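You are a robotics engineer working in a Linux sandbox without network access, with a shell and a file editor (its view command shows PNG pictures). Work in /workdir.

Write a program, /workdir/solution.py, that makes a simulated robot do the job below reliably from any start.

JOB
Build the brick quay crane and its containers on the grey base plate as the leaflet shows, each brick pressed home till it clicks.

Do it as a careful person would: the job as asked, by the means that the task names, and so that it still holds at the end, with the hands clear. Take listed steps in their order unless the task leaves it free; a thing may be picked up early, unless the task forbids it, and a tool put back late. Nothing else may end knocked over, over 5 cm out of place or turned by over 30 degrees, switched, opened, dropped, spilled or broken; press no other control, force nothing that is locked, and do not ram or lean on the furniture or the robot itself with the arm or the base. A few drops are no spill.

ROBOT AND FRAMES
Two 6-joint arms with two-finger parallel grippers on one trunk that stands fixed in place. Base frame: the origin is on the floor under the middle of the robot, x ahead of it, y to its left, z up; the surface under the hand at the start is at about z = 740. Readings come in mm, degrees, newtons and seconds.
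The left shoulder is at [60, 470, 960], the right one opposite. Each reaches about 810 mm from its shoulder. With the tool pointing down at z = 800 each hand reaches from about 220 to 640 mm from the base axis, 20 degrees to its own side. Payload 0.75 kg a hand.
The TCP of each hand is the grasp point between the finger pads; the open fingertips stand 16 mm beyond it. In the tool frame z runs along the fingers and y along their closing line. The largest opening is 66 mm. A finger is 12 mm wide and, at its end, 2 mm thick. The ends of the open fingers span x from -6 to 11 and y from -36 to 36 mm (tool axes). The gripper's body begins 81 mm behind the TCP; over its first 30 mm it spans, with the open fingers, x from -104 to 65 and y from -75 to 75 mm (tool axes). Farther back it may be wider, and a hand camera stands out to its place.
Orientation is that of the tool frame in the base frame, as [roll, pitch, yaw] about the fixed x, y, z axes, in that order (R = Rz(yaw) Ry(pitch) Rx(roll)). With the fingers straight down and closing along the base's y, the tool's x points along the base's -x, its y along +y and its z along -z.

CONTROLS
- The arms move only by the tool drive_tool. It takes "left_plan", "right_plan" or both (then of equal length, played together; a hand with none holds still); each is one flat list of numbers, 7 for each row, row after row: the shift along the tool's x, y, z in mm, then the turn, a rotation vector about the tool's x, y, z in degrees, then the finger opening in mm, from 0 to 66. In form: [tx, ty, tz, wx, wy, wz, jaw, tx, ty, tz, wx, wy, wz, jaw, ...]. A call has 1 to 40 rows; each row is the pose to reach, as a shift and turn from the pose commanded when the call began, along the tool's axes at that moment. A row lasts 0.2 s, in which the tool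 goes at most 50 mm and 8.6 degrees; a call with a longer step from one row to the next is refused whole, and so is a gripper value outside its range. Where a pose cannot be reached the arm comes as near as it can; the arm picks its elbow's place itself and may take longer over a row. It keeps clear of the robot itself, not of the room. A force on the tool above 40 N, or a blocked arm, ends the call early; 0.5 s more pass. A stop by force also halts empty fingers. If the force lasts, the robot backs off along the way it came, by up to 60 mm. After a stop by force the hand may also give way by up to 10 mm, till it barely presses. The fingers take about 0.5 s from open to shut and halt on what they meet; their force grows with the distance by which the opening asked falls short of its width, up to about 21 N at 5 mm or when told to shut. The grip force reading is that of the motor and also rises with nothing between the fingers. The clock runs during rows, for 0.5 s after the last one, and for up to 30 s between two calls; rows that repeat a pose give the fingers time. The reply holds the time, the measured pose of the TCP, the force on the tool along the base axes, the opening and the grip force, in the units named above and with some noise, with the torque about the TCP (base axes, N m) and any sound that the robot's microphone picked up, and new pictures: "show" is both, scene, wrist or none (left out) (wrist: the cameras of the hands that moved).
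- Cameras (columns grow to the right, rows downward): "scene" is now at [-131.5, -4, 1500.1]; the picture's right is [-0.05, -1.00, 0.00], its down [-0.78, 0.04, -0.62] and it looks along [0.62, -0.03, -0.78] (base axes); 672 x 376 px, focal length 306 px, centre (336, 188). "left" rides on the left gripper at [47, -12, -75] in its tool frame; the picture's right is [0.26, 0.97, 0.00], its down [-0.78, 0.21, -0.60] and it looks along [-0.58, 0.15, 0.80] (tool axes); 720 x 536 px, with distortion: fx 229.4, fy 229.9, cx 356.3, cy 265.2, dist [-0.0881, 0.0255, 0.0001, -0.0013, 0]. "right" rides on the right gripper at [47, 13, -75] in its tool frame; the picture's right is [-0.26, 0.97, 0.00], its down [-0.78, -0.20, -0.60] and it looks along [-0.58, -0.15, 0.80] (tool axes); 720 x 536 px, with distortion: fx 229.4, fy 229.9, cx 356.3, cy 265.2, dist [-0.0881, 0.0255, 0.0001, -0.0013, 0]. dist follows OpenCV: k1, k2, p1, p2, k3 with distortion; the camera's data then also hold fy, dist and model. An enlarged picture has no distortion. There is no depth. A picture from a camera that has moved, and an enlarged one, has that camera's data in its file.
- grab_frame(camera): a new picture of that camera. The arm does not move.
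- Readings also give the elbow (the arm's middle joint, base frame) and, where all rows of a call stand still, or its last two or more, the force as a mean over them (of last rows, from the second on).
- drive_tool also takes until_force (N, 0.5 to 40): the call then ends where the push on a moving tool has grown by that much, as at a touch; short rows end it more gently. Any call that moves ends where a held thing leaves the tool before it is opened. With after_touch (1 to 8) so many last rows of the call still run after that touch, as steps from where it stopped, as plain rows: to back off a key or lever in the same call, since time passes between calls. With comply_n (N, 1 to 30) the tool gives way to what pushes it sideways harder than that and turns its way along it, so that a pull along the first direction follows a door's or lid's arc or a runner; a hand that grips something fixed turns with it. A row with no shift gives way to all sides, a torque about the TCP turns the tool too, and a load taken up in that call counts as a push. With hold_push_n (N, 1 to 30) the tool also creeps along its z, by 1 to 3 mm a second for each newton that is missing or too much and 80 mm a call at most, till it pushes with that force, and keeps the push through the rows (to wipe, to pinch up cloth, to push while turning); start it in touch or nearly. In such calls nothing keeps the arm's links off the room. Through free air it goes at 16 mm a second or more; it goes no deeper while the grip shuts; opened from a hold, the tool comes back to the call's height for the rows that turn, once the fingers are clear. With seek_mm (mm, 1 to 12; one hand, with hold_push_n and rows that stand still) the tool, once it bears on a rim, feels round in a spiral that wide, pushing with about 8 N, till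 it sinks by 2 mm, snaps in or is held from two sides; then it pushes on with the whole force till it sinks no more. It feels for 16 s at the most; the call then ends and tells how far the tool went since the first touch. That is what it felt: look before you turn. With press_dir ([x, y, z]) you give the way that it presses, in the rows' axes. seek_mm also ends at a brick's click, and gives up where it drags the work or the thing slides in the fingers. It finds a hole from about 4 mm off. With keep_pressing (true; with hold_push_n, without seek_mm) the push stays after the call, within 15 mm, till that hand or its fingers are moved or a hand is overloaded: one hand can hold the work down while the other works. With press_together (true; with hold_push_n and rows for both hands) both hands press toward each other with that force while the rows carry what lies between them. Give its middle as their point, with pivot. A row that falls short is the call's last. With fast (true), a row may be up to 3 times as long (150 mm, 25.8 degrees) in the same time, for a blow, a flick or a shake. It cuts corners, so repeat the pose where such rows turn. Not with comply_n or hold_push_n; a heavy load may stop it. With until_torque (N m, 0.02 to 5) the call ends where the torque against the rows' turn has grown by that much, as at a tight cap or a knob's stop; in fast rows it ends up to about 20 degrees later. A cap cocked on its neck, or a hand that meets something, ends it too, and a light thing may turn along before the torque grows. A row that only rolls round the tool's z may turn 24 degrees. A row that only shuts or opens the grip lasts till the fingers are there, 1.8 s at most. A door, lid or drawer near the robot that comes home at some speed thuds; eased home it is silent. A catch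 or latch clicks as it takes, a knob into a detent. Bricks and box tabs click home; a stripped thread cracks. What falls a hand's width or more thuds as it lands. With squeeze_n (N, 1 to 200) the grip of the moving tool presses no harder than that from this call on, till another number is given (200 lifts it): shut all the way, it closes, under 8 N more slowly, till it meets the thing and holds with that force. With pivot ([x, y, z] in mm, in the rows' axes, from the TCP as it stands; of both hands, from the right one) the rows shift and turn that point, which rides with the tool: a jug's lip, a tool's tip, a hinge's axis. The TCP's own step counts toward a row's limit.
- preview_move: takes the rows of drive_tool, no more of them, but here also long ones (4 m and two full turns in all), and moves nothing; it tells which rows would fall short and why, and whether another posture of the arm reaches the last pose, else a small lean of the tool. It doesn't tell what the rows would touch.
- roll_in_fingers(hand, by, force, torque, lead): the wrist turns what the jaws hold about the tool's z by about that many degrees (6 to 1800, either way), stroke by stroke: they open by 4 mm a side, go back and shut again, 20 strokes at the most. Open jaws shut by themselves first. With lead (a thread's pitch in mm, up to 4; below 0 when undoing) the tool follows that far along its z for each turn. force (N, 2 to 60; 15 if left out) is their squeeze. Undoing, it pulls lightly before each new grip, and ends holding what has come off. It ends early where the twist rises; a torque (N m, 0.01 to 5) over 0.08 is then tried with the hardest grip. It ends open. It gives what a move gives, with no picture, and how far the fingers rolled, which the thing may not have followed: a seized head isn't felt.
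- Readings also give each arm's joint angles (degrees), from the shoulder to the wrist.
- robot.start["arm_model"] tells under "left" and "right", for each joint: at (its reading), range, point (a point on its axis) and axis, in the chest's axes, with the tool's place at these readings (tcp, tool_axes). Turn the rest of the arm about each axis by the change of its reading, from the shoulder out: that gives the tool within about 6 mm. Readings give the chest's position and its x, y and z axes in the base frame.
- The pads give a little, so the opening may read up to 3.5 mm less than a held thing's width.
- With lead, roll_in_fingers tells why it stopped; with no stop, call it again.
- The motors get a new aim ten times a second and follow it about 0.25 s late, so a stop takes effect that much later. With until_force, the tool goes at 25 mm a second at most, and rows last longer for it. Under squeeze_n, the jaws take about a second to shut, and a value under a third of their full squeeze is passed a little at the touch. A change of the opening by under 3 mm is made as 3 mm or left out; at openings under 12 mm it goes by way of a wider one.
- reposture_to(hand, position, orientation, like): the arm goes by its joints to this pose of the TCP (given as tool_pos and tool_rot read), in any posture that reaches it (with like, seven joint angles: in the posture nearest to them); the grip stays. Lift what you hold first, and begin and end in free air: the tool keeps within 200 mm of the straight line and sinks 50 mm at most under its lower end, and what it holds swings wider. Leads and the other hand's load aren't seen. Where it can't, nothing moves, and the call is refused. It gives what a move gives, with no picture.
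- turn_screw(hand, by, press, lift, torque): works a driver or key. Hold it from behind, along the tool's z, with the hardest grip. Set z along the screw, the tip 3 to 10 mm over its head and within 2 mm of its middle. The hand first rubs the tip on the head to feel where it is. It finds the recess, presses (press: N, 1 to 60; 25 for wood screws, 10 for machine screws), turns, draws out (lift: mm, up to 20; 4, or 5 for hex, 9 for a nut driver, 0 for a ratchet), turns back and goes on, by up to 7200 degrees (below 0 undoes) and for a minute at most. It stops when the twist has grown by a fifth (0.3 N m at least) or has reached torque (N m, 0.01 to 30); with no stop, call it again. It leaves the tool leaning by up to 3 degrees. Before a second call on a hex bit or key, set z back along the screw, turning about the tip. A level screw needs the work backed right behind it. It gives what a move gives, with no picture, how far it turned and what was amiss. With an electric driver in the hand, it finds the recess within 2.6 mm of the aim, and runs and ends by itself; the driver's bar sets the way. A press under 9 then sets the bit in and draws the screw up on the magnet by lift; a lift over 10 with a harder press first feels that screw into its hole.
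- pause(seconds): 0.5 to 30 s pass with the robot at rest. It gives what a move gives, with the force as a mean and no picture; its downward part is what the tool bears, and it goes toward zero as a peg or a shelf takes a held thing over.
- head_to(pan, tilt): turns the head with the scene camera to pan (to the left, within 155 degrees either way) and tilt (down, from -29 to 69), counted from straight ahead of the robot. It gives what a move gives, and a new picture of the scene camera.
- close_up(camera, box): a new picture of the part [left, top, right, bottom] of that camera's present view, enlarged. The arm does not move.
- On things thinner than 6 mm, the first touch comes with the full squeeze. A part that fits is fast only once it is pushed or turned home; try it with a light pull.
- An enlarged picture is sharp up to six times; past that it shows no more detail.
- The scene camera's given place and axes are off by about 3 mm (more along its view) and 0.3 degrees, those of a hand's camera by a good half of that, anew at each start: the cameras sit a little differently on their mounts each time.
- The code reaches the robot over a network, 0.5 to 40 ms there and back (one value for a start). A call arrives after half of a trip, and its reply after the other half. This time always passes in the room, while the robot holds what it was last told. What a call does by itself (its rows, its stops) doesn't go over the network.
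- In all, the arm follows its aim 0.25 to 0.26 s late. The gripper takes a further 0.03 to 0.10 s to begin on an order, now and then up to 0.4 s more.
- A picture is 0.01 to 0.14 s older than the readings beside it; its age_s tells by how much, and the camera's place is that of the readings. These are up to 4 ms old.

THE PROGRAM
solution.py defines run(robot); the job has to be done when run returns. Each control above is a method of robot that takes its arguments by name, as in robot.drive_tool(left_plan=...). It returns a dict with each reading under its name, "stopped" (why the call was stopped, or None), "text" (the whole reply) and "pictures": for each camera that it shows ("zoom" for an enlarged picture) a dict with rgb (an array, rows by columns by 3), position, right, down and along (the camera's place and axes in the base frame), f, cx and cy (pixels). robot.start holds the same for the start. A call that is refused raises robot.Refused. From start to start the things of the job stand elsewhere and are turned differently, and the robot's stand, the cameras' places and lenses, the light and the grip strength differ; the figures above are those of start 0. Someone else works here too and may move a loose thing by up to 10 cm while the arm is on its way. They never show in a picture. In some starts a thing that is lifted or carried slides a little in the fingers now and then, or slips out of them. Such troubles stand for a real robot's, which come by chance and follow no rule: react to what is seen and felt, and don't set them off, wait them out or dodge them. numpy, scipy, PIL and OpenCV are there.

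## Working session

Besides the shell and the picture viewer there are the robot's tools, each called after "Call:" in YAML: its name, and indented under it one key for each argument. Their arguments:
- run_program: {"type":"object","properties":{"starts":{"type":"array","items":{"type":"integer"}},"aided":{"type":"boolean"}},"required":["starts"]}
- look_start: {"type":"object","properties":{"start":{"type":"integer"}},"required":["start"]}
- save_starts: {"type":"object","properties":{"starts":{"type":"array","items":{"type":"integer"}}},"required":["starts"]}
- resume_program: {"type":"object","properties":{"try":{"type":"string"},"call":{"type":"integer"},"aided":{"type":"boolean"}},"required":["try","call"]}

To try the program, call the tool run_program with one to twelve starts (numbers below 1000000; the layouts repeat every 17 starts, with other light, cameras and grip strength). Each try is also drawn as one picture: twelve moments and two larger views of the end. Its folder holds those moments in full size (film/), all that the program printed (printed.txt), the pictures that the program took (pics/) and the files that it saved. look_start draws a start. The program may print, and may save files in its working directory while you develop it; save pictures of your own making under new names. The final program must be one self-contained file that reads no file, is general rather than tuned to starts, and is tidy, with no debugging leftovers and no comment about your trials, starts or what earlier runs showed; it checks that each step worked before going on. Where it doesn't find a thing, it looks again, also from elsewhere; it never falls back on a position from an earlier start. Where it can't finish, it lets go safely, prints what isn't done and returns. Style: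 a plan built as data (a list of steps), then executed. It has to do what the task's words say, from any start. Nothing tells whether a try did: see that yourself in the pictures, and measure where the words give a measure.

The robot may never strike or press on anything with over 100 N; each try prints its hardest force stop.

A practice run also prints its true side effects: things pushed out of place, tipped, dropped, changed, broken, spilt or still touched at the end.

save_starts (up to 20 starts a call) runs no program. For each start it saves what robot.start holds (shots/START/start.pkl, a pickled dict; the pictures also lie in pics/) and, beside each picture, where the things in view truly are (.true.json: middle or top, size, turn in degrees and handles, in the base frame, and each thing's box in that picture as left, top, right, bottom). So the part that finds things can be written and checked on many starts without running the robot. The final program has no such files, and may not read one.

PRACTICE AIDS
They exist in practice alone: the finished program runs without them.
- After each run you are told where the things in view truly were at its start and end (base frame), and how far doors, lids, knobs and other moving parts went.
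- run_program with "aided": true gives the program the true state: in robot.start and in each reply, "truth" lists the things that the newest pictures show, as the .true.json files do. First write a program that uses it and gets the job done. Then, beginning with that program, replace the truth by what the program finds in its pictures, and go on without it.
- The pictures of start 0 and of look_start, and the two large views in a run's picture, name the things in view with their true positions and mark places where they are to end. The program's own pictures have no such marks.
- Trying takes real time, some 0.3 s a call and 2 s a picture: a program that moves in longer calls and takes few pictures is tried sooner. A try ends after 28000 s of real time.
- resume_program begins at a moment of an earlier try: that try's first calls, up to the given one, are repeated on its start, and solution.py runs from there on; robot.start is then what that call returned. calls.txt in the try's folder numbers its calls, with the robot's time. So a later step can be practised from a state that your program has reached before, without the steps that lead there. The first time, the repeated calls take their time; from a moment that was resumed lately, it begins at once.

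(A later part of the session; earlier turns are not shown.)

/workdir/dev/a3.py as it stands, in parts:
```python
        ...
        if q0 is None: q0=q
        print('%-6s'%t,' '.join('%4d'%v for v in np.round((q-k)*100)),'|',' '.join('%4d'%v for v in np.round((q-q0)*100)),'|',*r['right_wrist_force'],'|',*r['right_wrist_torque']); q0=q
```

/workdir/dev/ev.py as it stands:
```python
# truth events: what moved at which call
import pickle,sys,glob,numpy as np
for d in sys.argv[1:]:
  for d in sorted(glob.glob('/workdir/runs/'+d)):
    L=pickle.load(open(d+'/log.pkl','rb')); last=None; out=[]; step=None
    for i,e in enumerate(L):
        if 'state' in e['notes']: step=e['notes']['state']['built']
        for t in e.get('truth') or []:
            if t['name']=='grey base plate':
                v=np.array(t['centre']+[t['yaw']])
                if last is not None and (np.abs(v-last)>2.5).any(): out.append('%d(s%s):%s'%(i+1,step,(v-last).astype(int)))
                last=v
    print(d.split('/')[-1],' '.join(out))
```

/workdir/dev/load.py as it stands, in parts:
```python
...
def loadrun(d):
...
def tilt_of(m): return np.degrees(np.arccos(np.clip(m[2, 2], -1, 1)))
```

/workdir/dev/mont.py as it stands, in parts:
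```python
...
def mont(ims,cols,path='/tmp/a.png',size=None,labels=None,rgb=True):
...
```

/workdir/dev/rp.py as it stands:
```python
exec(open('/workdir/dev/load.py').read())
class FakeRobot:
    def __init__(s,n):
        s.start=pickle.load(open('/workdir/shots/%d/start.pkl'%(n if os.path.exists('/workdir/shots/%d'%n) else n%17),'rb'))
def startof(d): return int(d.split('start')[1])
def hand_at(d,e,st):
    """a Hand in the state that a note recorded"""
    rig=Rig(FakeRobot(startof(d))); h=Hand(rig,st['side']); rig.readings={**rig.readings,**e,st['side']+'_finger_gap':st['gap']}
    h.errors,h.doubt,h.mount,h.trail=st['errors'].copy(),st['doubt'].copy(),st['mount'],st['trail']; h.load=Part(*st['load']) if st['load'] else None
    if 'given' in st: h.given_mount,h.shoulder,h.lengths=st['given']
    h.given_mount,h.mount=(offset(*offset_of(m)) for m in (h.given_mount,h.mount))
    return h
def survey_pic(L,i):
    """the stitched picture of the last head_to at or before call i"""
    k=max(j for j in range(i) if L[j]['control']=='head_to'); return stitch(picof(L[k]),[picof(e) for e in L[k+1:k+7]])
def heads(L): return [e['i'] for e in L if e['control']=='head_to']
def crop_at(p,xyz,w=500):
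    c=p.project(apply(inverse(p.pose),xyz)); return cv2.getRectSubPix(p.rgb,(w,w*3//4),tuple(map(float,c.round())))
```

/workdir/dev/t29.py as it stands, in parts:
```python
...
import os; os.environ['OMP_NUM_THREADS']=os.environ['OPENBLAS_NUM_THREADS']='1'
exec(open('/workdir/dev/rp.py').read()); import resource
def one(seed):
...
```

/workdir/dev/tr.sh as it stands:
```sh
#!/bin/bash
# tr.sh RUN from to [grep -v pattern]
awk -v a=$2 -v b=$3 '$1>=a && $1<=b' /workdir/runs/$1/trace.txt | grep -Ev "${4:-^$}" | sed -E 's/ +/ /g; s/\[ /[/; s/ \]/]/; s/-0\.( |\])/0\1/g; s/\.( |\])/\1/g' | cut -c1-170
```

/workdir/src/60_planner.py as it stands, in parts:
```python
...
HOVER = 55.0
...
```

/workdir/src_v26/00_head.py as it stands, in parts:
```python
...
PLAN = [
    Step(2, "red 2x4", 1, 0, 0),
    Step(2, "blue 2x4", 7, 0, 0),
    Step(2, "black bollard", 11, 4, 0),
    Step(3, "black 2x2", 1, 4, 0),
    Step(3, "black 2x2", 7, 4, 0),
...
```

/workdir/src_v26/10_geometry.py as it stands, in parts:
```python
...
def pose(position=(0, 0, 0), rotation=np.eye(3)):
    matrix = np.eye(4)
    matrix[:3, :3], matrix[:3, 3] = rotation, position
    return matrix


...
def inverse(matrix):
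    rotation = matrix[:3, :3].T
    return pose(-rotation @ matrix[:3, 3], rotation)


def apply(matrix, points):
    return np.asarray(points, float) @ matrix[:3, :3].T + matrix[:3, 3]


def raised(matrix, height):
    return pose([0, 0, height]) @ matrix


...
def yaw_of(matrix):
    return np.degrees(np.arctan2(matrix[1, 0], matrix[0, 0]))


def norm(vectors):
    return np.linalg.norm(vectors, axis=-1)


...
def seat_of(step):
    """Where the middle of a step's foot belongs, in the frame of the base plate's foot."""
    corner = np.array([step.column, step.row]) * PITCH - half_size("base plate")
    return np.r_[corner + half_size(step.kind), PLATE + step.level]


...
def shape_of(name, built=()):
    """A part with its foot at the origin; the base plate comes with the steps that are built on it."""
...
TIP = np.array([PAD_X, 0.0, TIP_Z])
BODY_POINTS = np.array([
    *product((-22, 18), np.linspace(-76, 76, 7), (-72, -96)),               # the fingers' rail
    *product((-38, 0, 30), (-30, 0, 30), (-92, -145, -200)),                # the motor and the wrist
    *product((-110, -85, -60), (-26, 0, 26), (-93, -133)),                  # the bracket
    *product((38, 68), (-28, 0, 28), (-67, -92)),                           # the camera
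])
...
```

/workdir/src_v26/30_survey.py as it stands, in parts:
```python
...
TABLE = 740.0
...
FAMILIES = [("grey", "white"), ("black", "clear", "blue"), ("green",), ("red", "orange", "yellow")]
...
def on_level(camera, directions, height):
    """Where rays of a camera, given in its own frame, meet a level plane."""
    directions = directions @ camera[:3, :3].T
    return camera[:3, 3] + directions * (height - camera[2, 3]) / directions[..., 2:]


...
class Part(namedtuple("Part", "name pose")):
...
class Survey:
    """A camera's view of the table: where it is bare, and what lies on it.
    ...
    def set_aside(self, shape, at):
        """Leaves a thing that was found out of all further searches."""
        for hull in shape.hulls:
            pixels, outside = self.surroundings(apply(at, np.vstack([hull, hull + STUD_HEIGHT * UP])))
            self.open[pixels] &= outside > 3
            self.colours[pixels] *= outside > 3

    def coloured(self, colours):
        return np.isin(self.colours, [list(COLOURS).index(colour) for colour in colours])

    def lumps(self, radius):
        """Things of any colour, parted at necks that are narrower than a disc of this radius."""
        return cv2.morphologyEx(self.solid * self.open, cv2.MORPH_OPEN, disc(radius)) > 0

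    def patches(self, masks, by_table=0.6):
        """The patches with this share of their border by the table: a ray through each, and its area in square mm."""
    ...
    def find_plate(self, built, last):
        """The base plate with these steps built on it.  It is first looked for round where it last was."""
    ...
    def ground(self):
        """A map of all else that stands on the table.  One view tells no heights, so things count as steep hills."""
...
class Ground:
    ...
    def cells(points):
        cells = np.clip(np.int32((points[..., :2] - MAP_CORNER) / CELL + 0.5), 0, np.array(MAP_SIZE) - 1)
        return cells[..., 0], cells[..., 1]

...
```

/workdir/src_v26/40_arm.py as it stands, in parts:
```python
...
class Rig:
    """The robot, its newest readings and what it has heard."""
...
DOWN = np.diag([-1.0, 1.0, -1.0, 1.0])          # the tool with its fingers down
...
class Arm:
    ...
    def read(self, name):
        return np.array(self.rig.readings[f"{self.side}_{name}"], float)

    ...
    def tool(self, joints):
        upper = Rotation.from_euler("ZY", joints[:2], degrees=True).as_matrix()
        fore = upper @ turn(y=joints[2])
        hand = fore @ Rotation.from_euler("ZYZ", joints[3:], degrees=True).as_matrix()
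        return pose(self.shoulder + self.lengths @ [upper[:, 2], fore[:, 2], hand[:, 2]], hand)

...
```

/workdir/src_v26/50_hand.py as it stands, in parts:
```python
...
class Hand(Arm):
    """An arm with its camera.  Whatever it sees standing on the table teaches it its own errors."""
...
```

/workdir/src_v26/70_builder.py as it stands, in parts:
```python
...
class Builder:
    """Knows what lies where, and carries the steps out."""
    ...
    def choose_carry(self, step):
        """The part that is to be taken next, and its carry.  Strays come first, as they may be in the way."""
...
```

View /tmp/a.png

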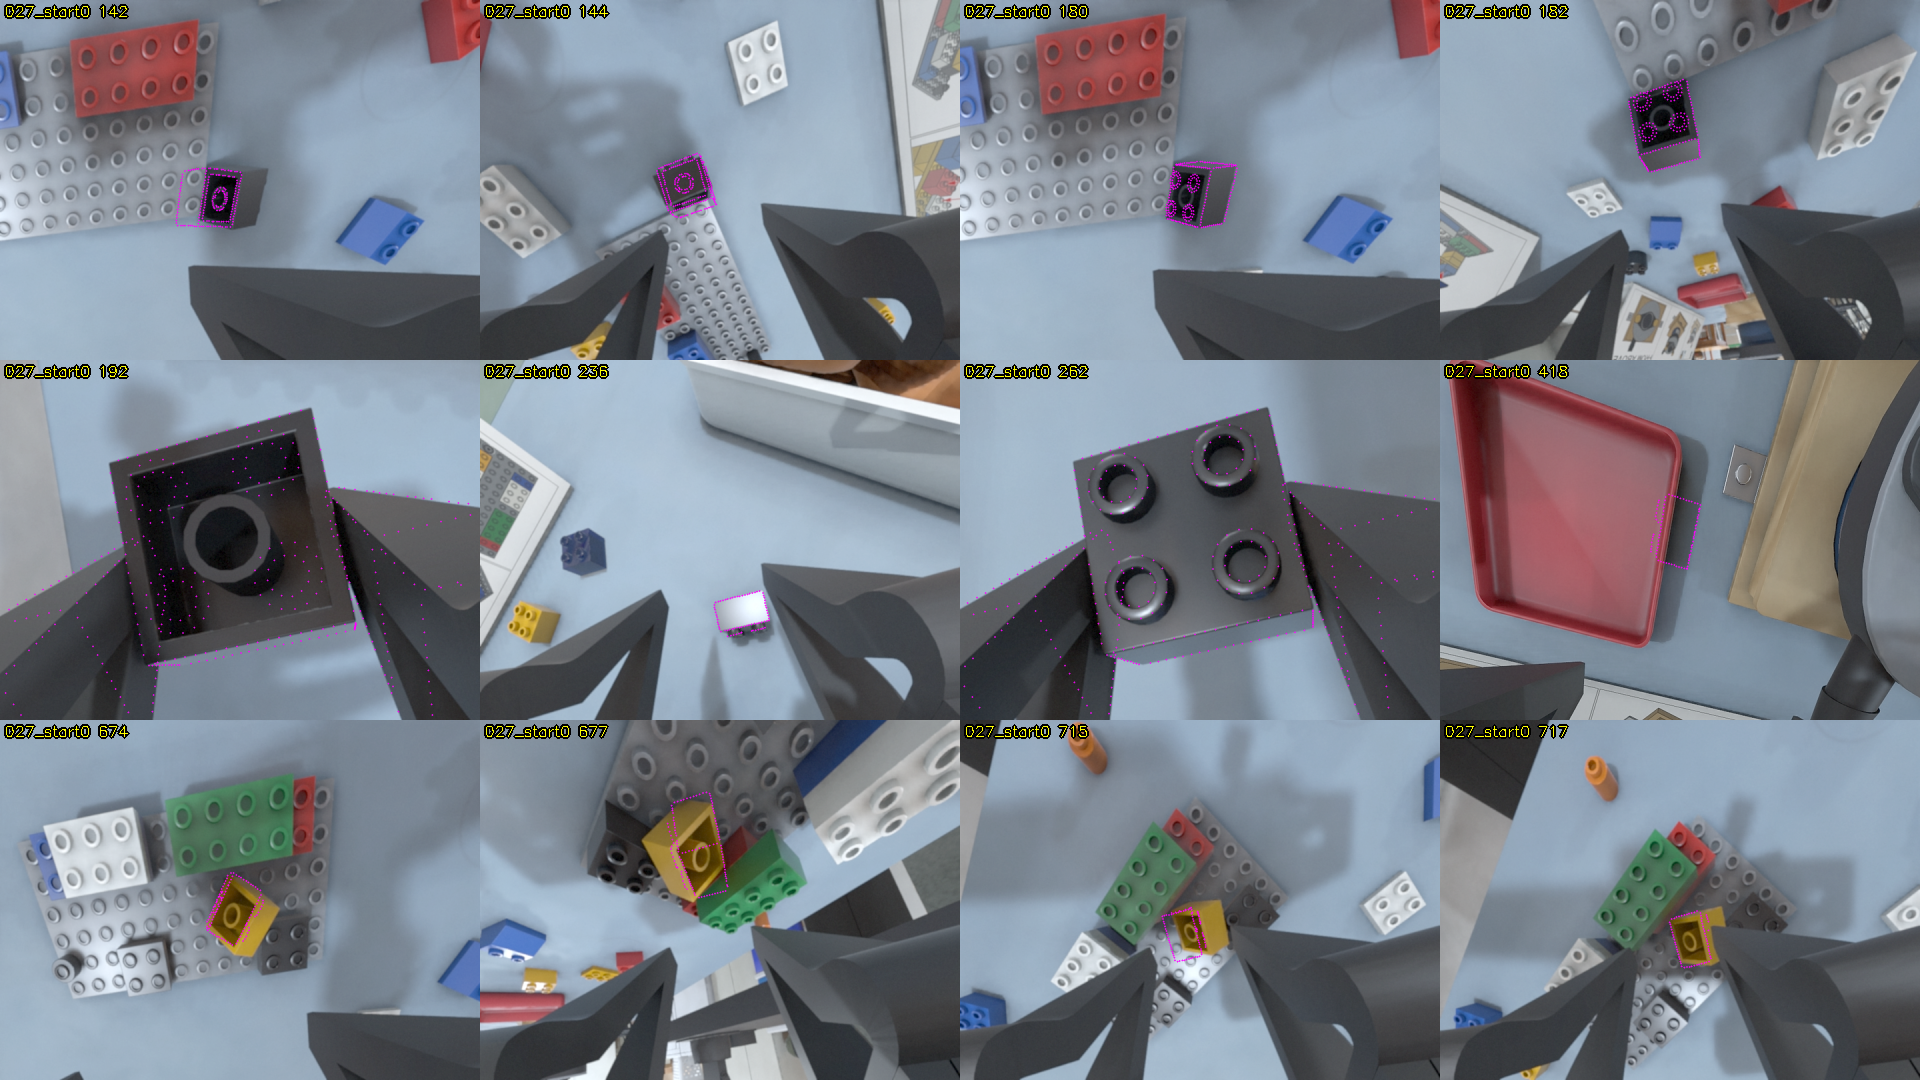

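```bash
cd /workdir && f(){ dev/tr.sh $1 $2 $3 | grep -E "DROP|!!!!|search|inspected [TF]|pick|put |stray|grip|>>${4}" | grep -v ">> \['heard: click'\]" | cut -c1-125; }; grep -H DROP runs/027_start{1,2,3,6,8,12}/trace.txt | sed -E 's/ +/ /g; s/runs.027_//; s/.trace.txt//' | tr '\n' ';' | cut -c1-1500; echo; echo 1; f 027_start1 428 540 | head -30; echo 2; f 027_start2 80 200 | head -16
```

```text
start1: 55 DROP blue 2x4 [ 426.3 -232.4 796. ];start1: 290 DROP yellow 2x2 [ 441.8 -101.2 824.4];start1: 372 DROP yellow 2x2 [ 490.5 -217.9 822.9];start1: 460 DROP yellow 2x2 [439.8 -99.1 826.4];start2: 79 DROP black bollard [385.1 -60.5 787.3];start3: 99 DROP black bollard [ 428.7 -223.2 785.5];start3: 178 DROP black 2x2 [449.6 -91.3 788.4];start3: 464 DROP yellow 2x2 [320.8 -61.7 814.9];start3: 646 DROP clear 2x2 [ 491.6 -198. 861.9];start3: 817 DROP black drum [ 429.4 -125. 873.6];start6: 32 DROP red 2x4 [ 375.8 -149.4 788.6];start6: 156 DROP black 2x2 [360.1 -63.9 789.9];start6: 249 DROP black 2x2 [ 375.8 -134.9 788.8];start6: 393 DROP yellow 2x2 [ 378.1 -160.1 821.8];start6: 704 DROP white roof [354.8 -4.6 810.2];start8: 33 DROP red 2x4 [ 443. -163.8 800.1];start8: 143 DROP black bollard [ 428. -107. 788.5];start8: 442 DROP green 2x4 [378.4 -67. 804.6];start8: 564 DROP white 2x3 [ 400.5 -141.7 812.5];start12: 55 DROP blue 2x4 [ 340.1 -231.4 797.9];start12: 128 DROP black bollard [321. -68.4 788.9];

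1
 436 pick left yellow 2x2 [643 120 104.8] lean 36 roll -7 twist -0 open 48 cost 5.4
 441 grip 31.30
 448 put [301.5 -20.6 74.8]
 448 pick right yellow 2x2 [301.5 -20.6 74.8] lean 0 roll 0 twist -0 open 48 cost 0.0
 455 grip 30.60
 460 DROP yellow 2x2 [439.8 -99.1 826.4]
 460 !!!! build dropped
 470 search ['yellow 2x2'] missing []
 473 inspected False [479.3 -29.2 756.8] tilt 86.14
 473 pick right yellow 2x2 [479.3 -29.2 30] lean -50 roll 0 twist -0 open 46 cost 10.7
 475 stray 0.45 101 [0.6 2.4 2.7 0.2 2.6 -4.8]
 477 stray 0.33 87 [0.8 5.9 3.5 2 4.1 -1.5]
 477 !!!! pick the yellow 2x2 is not where it was
 487 search ['yellow 2x2'] missing []
 498 inspected False [473.5 -31.9 756.7] tilt 90.64
 498 pick right yellow 2x2 [473.5 -31.9 -138.4] lean 25 roll -90 twist -30 open 37 cost 12.4
 500 stray 0.40 132 [0.4 -7.4 -0.5 0.2 -0.5 -1.5]
 500 !!!! pick the yellow 2x2 is not where it was
 509 search ['yellow 2x2'] missing []
 512 inspected False [492.4 -40.2 758.1] tilt 89.09
 512 pick right yellow 2x2 [492.4 -40.2 49.1] lean -85 roll 0 twist -0 open 46 cost 9.2
 515 stray 0.32 145 [0.2 1.6 11.4 2.3 1.5 1]
 515 !!!! pick the yellow 2x2 is not where it was
 524 search ['yellow 2x2'] missing []
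 540 inspected False [474.6 -48.4 762.8] tilt 77.53
 540 pick right yellow 2x2 [474.6 -48.4 10.5] lean -80 roll 90 twist -0 open 37 cost 9.4
2
 103 search [] missing ['black bollard']
 165 inspected False [322.1 384.2 759.9] tilt 93.62
 165 pick left black bollard [322.1 384.2 -100.7] lean 95 roll -0 twist 0 open 29 cost 10.9
 168 stray 0.44 62 [0.2 -10.8 4.7 -0.9 0.5 0]
 168 pick left black bollard [329.5 375 -104] lean 95 roll -0 twist 0 open 29 cost 10.8
 170 stray 0.45 65 [0 -0.6 -2.8 1.2 0.9 0]
 172 stray 0.42 69 [0 0.4 1.7 -1.4 1.2 0]
 174 !!!! grip the fingers did not get hold of the black bollard
 198 search [] missing ['black bollard']
```

```bash
cd /workdir && f(){ dev/tr.sh $1 $2 $3 | grep -E "DROP|!!!!|search|inspected [TF]|pick|put |stray|grip|>>${4}" | grep -v ">> \['heard: click'\]" | cut -c1-125; }; echo 2; f 027_start2 103 118 "|make_out|leads|inspect " | head -30;  f 027_start2 250 285 "|survey|inspect " | head; echo 3; f 027_start3 817 935 "|survey|descend" | head -40;  echo 12; f 027_start12 128 215 "|survey|load" | head -40
```

```text
2
 103 search [] missing ['black bollard']
 103 inspect black bollard [414.9 -74.6]
 105 leads 3
 106 make_out 0.43 78 [373.2 -190.7 747.8] tilt 89.98 levels 1
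 107 make_out 0.51 87 [382.8 -187.4 749.3] tilt 76.76 levels 1
 107 inspect black bollard [524.9 -74.6]
 109 leads 5
 110 make_out 0.47 115 [459.3 -18.5 748.8] tilt 12.94 levels 2
 111 make_out 0.44 70 [389.2 -199.8 747.8] tilt 90.01 levels 1
 112 make_out 0.26 74 [510.9 -467.3 747.8] tilt 89.97 levels 1
 113 make_out 0.51 116 [617.9 -586.6 750.7] tilt 89.55 levels 1
 113 inspect black bollard [340 -90]
 115 leads 2
 116 make_out 0.32 71 [367.1 -183.3 747.7] tilt 90.00 levels 1
 116 inspect black bollard [530 -90]
 118 leads 4
 253 inspect black bollard [530 -450]
 256 inspect black bollard [340 450]
 260 inspect black bollard [530 450]
 263 inspected False [524.2 434.4 747.7] tilt 90.01
 263 pick left black bollard [524.2 434.4 1.1] lean -50 roll 0 twist -0 open 29 cost 74.0
 263 !!!! pick the left arm cannot reach that far
 272 survey plate [414.9 -74.5 -94.3] loose 17 built 2
 272 search [] missing []
 272 pick left black bollard [524.2 434.4 1.1] lean -50 roll 0 twist -0 open 29 cost 74.0
 272 !!!! pick the left arm cannot reach that far
3
 817 DROP black drum [429.4 -125 873.6]
 817 !!!! build dropped
 841 survey plate [397.5 -142.2 -90.9] loose 1 built 17
 841 search [] missing ['black drum']
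 844 inspected False [406.8 -113.5 761.1] tilt 77.92
 844 pick right black drum [406.8 -113.5 171.9] lean -50 roll 0 twist -15 open 45 cost 73.6
 846 !!!! pick the right arm fell short
 857 survey plate [403.7 -136.6 -92.1] loose 2 built 17
 857 search [] missing []
 857 pick left black drum [406.8 -113.5 171.9] lean -30 roll 0 twist -0 open 45 cost 72.2
 860 stray 0.71 86 [-0.5 -13.1 -1.6 2.8 -1.7 0.2]
 860 pick left black drum [418.5 -108.4 168.5] lean -45 roll 0 twist -15 open 45 cost 73.7
 862 stray 0.60 102 [-0.2 -12.2 -4.7 4.2 -1.5 -0.3]
 862 pick left black drum [430.8 -107.2 164.6] lean -40 roll 0 twist -15 open 45 cost 73.8
 864 stray 0.43 121 [-0.4 -10.9 -1.5 0.9 2.2 1.1]
 864 pick left black drum [440.9 -104.4 171.1] lean -40 roll 0 twist -15 open 45 cost 74.0
 866 stray 0.47 117 [0.5 -11.6 -4.4 0 2.3 -1.6]
 866 pick left black drum [452.3 -104.2 174.8] lean -40 roll 0 twist -15 open 45 cost 74.5
 868 stray 0.42 104 [-0.1 -13.2 -4.6 3.2 1.3 0.4]
 868 pick left black drum [465.5 -103.7 178.9] lean 40 roll 0 twist -15 open 45 cost 77.9
 870 !!!! pick the left arm fell short
 895 !!!! survey the base plate is not to be seen
 916 !!!! survey the base plate is not to be seen
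12
 128 DROP black bollard [321 -68.4 788.9]
 128 !!!! build dropped
 138 survey plate [398.3 -66.3 -94] loose 17 built 2
 138 search ['black bollard'] missing []
 141 inspected True [341.8 -75.5 740] tilt 0.00
 141 pick right black bollard [341.8 -75.5 149.7] lean 6 roll 0 twist -0 open 32 cost 2.7
 147 grip 14.50
 149 load 0.54 83 [-1.7 0 4.1 -0.3 -0.5 0] gap 14.50 over -1.7
 154 load 0.60 84 [0 0 0 -0.1 0 0] gap 14.50 over -1.6
 157 load 0.60 84 [0 0 0 -0.1 0 0] gap 14.50 over -1.6
 160 load 0.55 84 [0 0 0 0.1 -0.1 0] gap 14.50 over -1.6
 163 load 0.58 84 [0 0 0 0 0 0] gap 14.50 over -1.6
 168 load 0.58 84 [0.1 0 0 -0.1 -0.4 0] gap 14.50 over -1.6
 173 load 0.57 84 [0 0 0 -0.1 0 0] gap 14.50 over -1.6
 176 load 0.55 84 [0 0 0 0 0 0] gap 14.50 over -1.6
 179 load 0.58 84 [0 0 0 0 0 0] gap 14.50 over -1.6
 184 load 0.57 84 [0 0 0 0 -0.1 0] gap 14.50 over -1.5
 189 load 0.57 84 [0 0 0 0 -0.1 0] gap 14.50 over -1.5
 192 load 0.54 84 [0 0 0 0.1 0 0] gap 14.50 over -1.5
 195 load 0.56 84 [0 0 0 0 0 0] gap 14.50 over -1.5
 198 load 0.55 84 [0 0 0 0 0 0] gap 14.50 over -1.5
 203 load 0.55 84 [0 0 0 0 -0.2 0] gap 14.50 over -1.5
 208 load 0.55 84 [0 0 0 0 0 0] gap 14.50 over -1.5
 211 load 0.52 84 [0 0 0 0.1 -0.1 0] gap 14.50 over -1.5
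 214 load 0.55 84 [0 0 0 0 -0.1 0] gap 14.50 over -1.5
```

```bash
cd /workdir && f(){ dev/tr.sh $1 $2 $3 | grep -E "DROP|!!!!|search|inspected [TF]|pick|put |stray|grip|>>${4}" | grep -v ">> \['heard: click'\]" | cut -c1-125; }; echo 6; f 027_start6 704 800 "|survey|descend|press|fit" | head -42; echo 8; f 027_start8 564 790 | head -20; rm /tmp/a.png; python3 dev/see.py g1.6 s480 c4 027_start1 472 473 027_start2 105 110 165 027_start3 844 860 868 027_start12 141 149
```

```text
6
 704 DROP white roof [354.8 -4.6 810.2]
 704 !!!! build dropped
 715 survey plate [341.1 -135.2 -77.5] loose 4 built 15
 715 search ['white roof'] missing []
 718 inspected True [343.5 -9.2 740] tilt 0.00
 718 pick right white roof [343.5 -9.2 120.4] lean 0 roll 0 twist -0 open 48 cost 0.5
 721 descend miss [3.1 2.1 6.2] Fz 10.90
 723 descend miss [2.2 1.5 4.8] Fz 14.30
 725 descend miss [0.1 0.9 2.8] Fz 16.80
 727 descend miss [0.7 2.4 1.9] Fz 17.50
 729 grip 31.00
 731 fit_on right
 734 !!!! fit_on the base plate is not where it was
 743 survey plate [352.8 -117 -80.9] loose 3 built 15
 746 descend miss [-0.1 1.1 -0.8] Fz 19.70
 747 >> ['stopped in row 1 (right hand): the force on the tool passed its limit at 40 N (the readings are from after the stop
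 747 !!!! put_down the right arm was stopped in row 1 (right hand): the force on the tool passed its limit at 40 N (the readi
 757 survey plate [352.8 -117 -80.9] loose 3 built 15
 760 descend miss [-1.6 1.6 -2.1] Fz 12.10
 762 put [438.4 -278.4 -0.5]
 762 search [] missing []
 770 pick right white roof [438.4 -278.4 -0.5] lean 0 roll 0 twist -0 open 48 cost 0.3
 772 !!!! pick the white roof is not where it was
 782 survey plate [352.8 -117 -80.9] loose 4 built 15
 782 search ['white roof'] missing []
 794 inspected True [339.6 -297.5 740] tilt 0.00
 794 pick right white roof [339.6 -297.5 88.3] lean 0 roll 0 twist -0 open 48 cost 0.3
 797 descend miss [-0.7 0.3 -0.2] Fz 20.40
 799 >> ['stopped in row 1 (right hand): the force on the tool passed its limit at 40 N (the readings are from after the stop
 799 !!!! grip the right arm was stopped in row 1 (right hand): the force on the tool passed its limit at 40 N (the readings 
8
 564 DROP white 2x3 [400.5 -141.7 812.5]
 564 !!!! build dropped
 588 search [] missing ['white 2x3']
 678 !!!! build no white 2x3 is to be seen
 701 search [] missing ['white 2x3']
 788 inspected False [452.3 546.1 754.5] tilt 64.47
 788 pick left white 2x3 [452.3 546.1 93.3] lean -80 roll 0 twist 90 open 62 cost 15.1
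 789 >> ['stopped in row 12 (left hand): the force on the tool passed its limit at 46 N (the readings are from after the stop
 789 !!!! pick the left arm was stopped in row 12 (left hand): the force on the tool passed its limit at 46 N (the readings a
```

View /tmp/a.png

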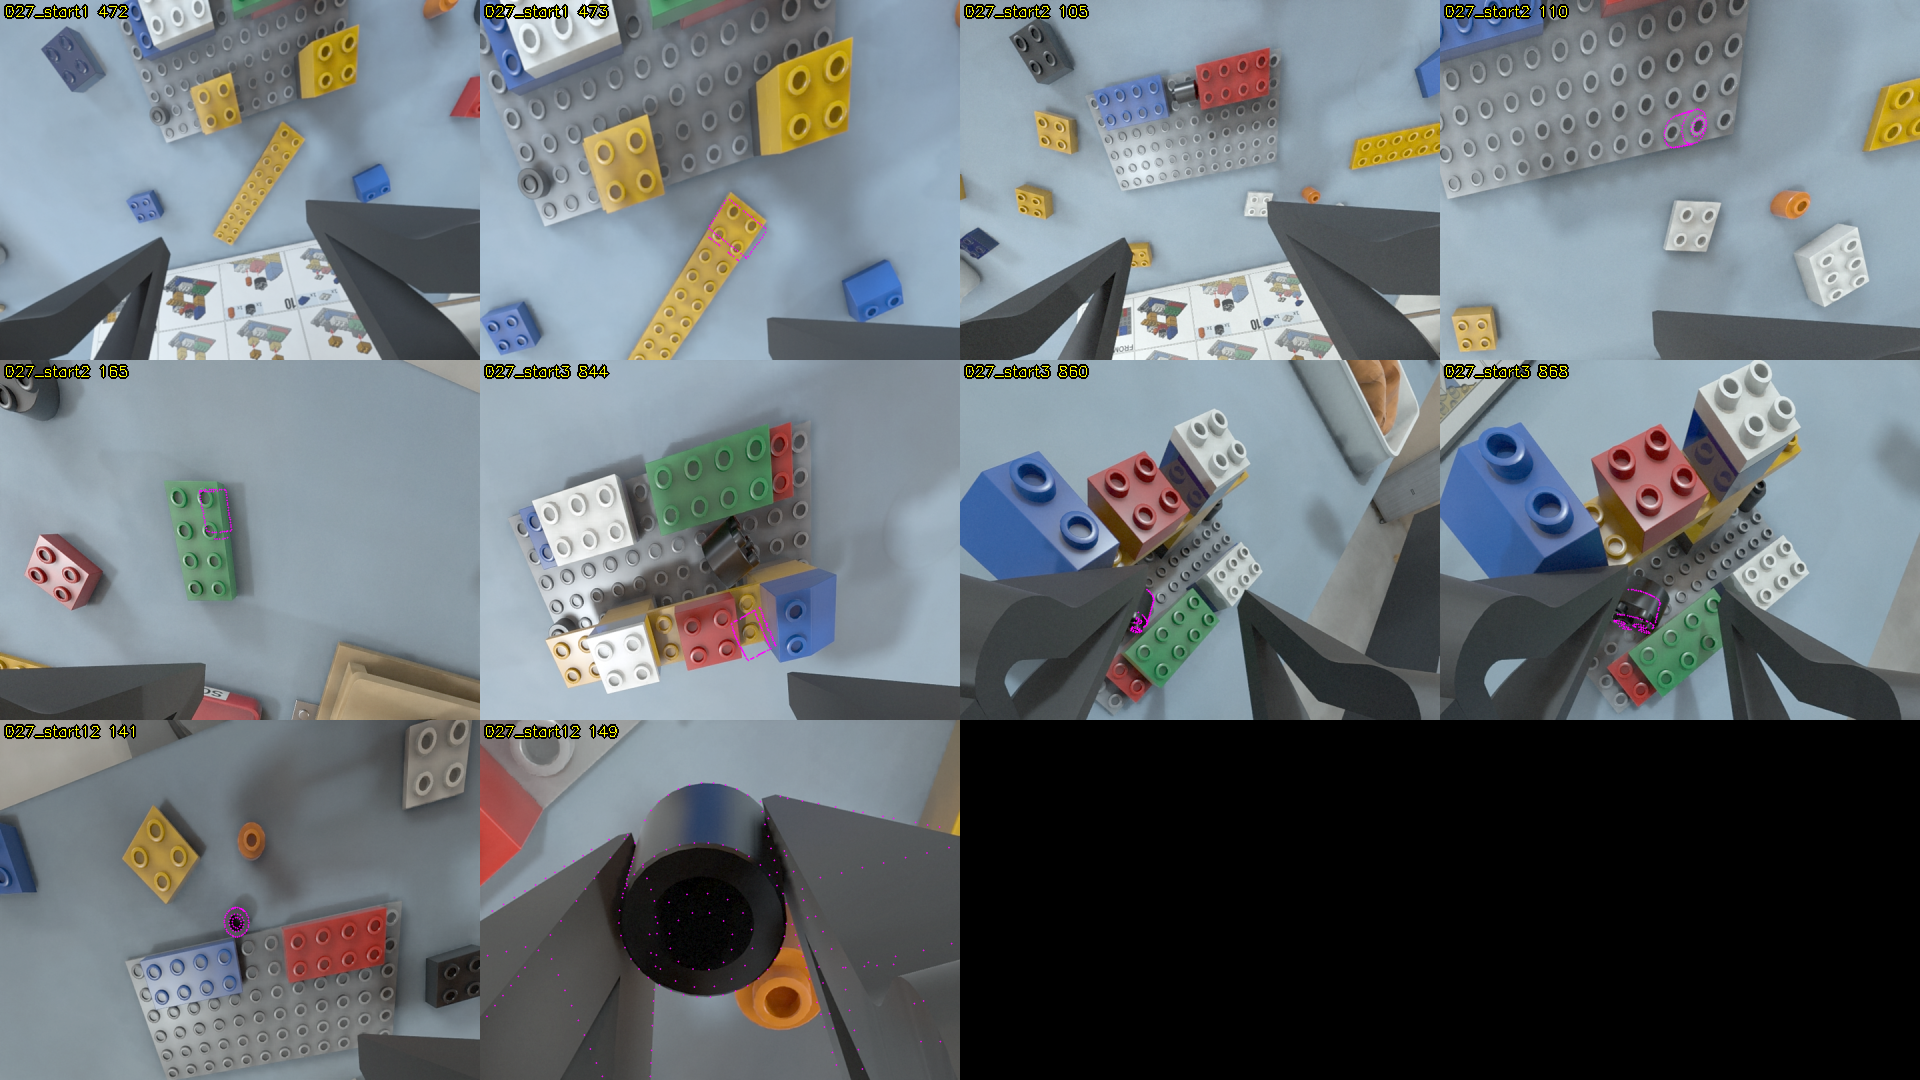

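```bash
cd /workdir && grep -h " pick " runs/02[2346]_*/trace.txt | awk '{print $NF}' | sort -n | tail -8 | tr '\n' ' '; cat > /tmp/t.py <<'EOF'
exec(open('/workdir/dev/rp.py').read())
rows=[]
for d in sorted(glob.glob('/workdir/runs/02[23467]_*')):
    d=d.split('/')[-1]; L=pickle.load(open('/workdir/runs/%s/log.pkl'%d,'rb')); H={s:Hand(Rig(FakeRobot(startof(d))),s) for s in ('left','right')}
    for i,e in enumerate(L):
        n=e['notes'].get('descend')
        if n:
            T=H[n['side']].tool(n['goal']); t=tilt_of(T@DOWN)
            if t>42: rows.append((round(t),'cam' if T[2,0]<0 else 'br',round(apply(T,BODY_POINTS)[:,2].min()-TABLE),e[n['side']+'_wrist_force'][2]))
for k in ('cam','br'): print(k,' '.join('%d/%d/%.0f'%(r[0],r[2],r[3]) for r in sorted(rows,key=lambda r:r[2]) if r[1]==k)[:700])
L=loadrun('027_start6'); e=L[721]; h=hand_at('027_start6',L[720],e['notes']['locate']); plate=[x for x in L[:720] if 'survey' in x['notes']][-1]['notes']['survey']['plate']
T=h.pose
for st in PLAN[11:15]: 
    c=apply(inverse(T)@plate@pose(seat_of(st)),shape_of(st.kind).hulls[0]); print(st.kind,c.min(0).round(),c.max(0).round())
L=loadrun('027_start3'); p=survey_pic(L,[i for i in heads(L) if i>870][0]+1); v=Survey(p)
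print([(round(a),on_level(p.pose,r,TABLE).round()) for r,a in v.patches([v.coloured(FAMILIES[0]), v.lumps(30)],0) if a>3000],v.find_plate(tuple(PLAN[:17]),None))
L0=loadrun('027_start0')
mont([cv2.resize(p.rgb,(1000,374)),cv2.resize(np.uint8(np.dstack([v.lumps(30)*255,v.open*120,v.by_table*100])),(1000,374))],2,size=(1000,374))
EOF
python3 /tmp/t.py
```

```text
9.5 10.3 10.4 10.6 15.4 18.8 21.7 26.9 cam 52/2/9 55/4/7 54/4/7 51/4/9 47/4/8 56/6/8 54/7/8 55/8/8 55/8/11 49/8/7 55/9/8 56/9/8 51/10/8 56/12/7 56/12/10 47/13/9 47/13/10 47/13/11 47/13/12 50/13/4 48/14/7 48/14/6 48/15/8 47/15/6 48/15/6 47/15/6 47/16/9 47/16/8 50/16/5 50/17/6 50/17/8 50/17/7 49/17/7 50/17/5 50/17/3 46/17/7 52/17/5 63/19/8 50/20/7 50/20/7 45/23/5 45/23/5 43/24/6 43/25/5 42/26/5 43/26/6 42/27/6 42/27/7
br 45/2/7 45/7/6 42/11/5 44/12/5 42/14/5 44/15/5 49/17/6
yellow beam [ 41.  -3. -50.] [203.  74. -42.]
blue 2x2 [ 41.  -3. -68.] [ 80.  37. -48.]
red 2x2 [ 87.  11. -68.] [126.  50. -48.]
clear 2x2 [133.  25. -68.] [172.  64. -49.]
[(16682, array([476., 468., 740.])), (16908, array([ 477., -740.,  740.])), (10606, array([661., 240., 740.])), (3835, array([ 699., -346.,  740.])), (3871, array([ 700., -244.,  740.])), (44711, array([ 703., -199.,  740.])), (30210, array([477., 482., 740.])), (47038, array([ 448., -703.,  740.])), (25630, array([569., 259., 740.])), (73396, array([ 602., -171.,  740.])), (3571, array([ 764., -847.,  740.]))] None
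```

View /tmp/a.png

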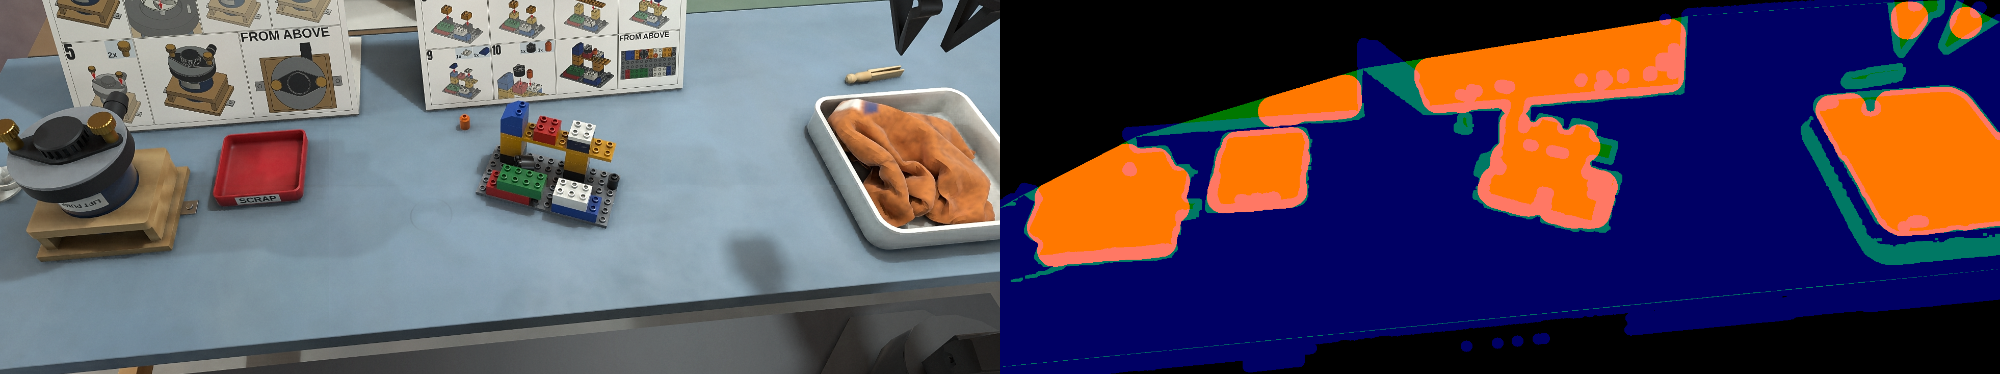

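```bash
cd /workdir && cat >> dev/rp.py <<'EOF'
def builder_at(d,L,i):
    """a Builder in the state of the last step note at or before call i, with the ground of the last survey"""
    e=[x for x in L[:i] if 'state' in x['notes']][-1]; n=e['notes']['state']; b=Builder(FakeRobot(startof(d)))
    r=[x for x in L[:e['i']] if 'right_tool_pos' in x][-1]
    b.hands=[hand_at(d,r,s) for s in n['hands']]; b.plate,b.built,b.loose=n['plate'],tuple(PLAN[:n['built']]),[Part(*p) for p in n['loose']]
    s=[x for x in L[:i] if 'survey' in x['notes']][-1]; N=s['notes']['survey']; hs=[k for k in heads(L) if s['i']-25<k<=s['i']]
    v=b.head_view=Survey(survey_pic(L,hs[0])); v.set_aside(shape_of('base plate',tuple(PLAN[:N['built']])),N['plate'])
    for a,p in N['loose']: v.set_aside(shape_of(a),p)
    b.bare_ground=v.ground(); return b
EOF
cat > /tmp/t.py <<'EOF'
exec(open('/workdir/dev/rp.py').read())
d='027_start6'; L=loadrun(d); b=builder_at(d,L,719); part,c=b.choose_carry(PLAN[15]); T=c.source@c.grasp; g=b.ground(part)
print(c.cost,yaw_of(c.source),T[:3,0],g.heights[g.cells(apply(T,BODY_POINTS))].max())
h=hand_at(d,L[720],L[721]['notes']['locate']); print(h.pose[:3,0],L[720]['right_joint angles'],L[718]['right_joint angles'])
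d='027_start0'; L=loadrun(d)
for i in (237,263):
    b=builder_at(d,L,i); h=b.hands[1]; prev=[x for x in L[:i-1] if 'right_tool_pos' in x][-1]; h.rig.readings=prev; T=h.pose; T=raised(T,-HOVER)
    g=b.ground(b.loose[-1]); P=apply(T,BODY_POINTS); k=np.argsort(P[:,2])[:3]
    print(i,'tilt',tilt_of(T@DOWN),'x up',T[2,0],'tip',apply(T,TIP),'low',BODY_POINTS[k[1]],P[k].round().tolist(),g.heights[g.cells(P[k])],[(p.name,p.pose[:2,3].round()) for p in b.loose if norm(p.pose[:2,3]-P[k[1],:2])<80])
EOF
python3 /tmp/t.py; python3 dev/ev.py 027_start0 2>/dev/null | grep -i clear | head -5
```

```text
0.229928472626356 -59.648130871404035 [-0.5   0.86 -0.1 ] 93.6
[ 0.49 -0.87 -0.  ] [57.1, 52.6, 0.0, 63.4, 2.7, 63.4, -57.1] [57.0, 47.1, 0.0, 62.1, 2.8, 70.0, -58.1]
237 tilt 44.766062795702894 x up 0.6977492041449447 tip [ 411.74 -340.65  754.81] low [-110.    0.  -93.] [[282.0, -248.0, 751.0], [301.0, -230.0, 753.0], [319.0, -211.0, 756.0]] [0. 0. 0.] [('yellow 2x2', array([ 371., -239.])), ('blue 2x2', array([ 308., -246.]))]
263 tilt 44.90292025435785 x up 0.7058490075305887 tip [ 396.46 -341.93  748.73] low [-110.    0.  -93.] [[542.0, -277.0, 746.0], [548.0, -302.0, 746.0], [555.0, -327.0, 746.0]] [0. 0. 0.] [('yellow 2x2', array([ 577., -228.])), ('clear 2x2', array([ 568., -313.]))]
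```

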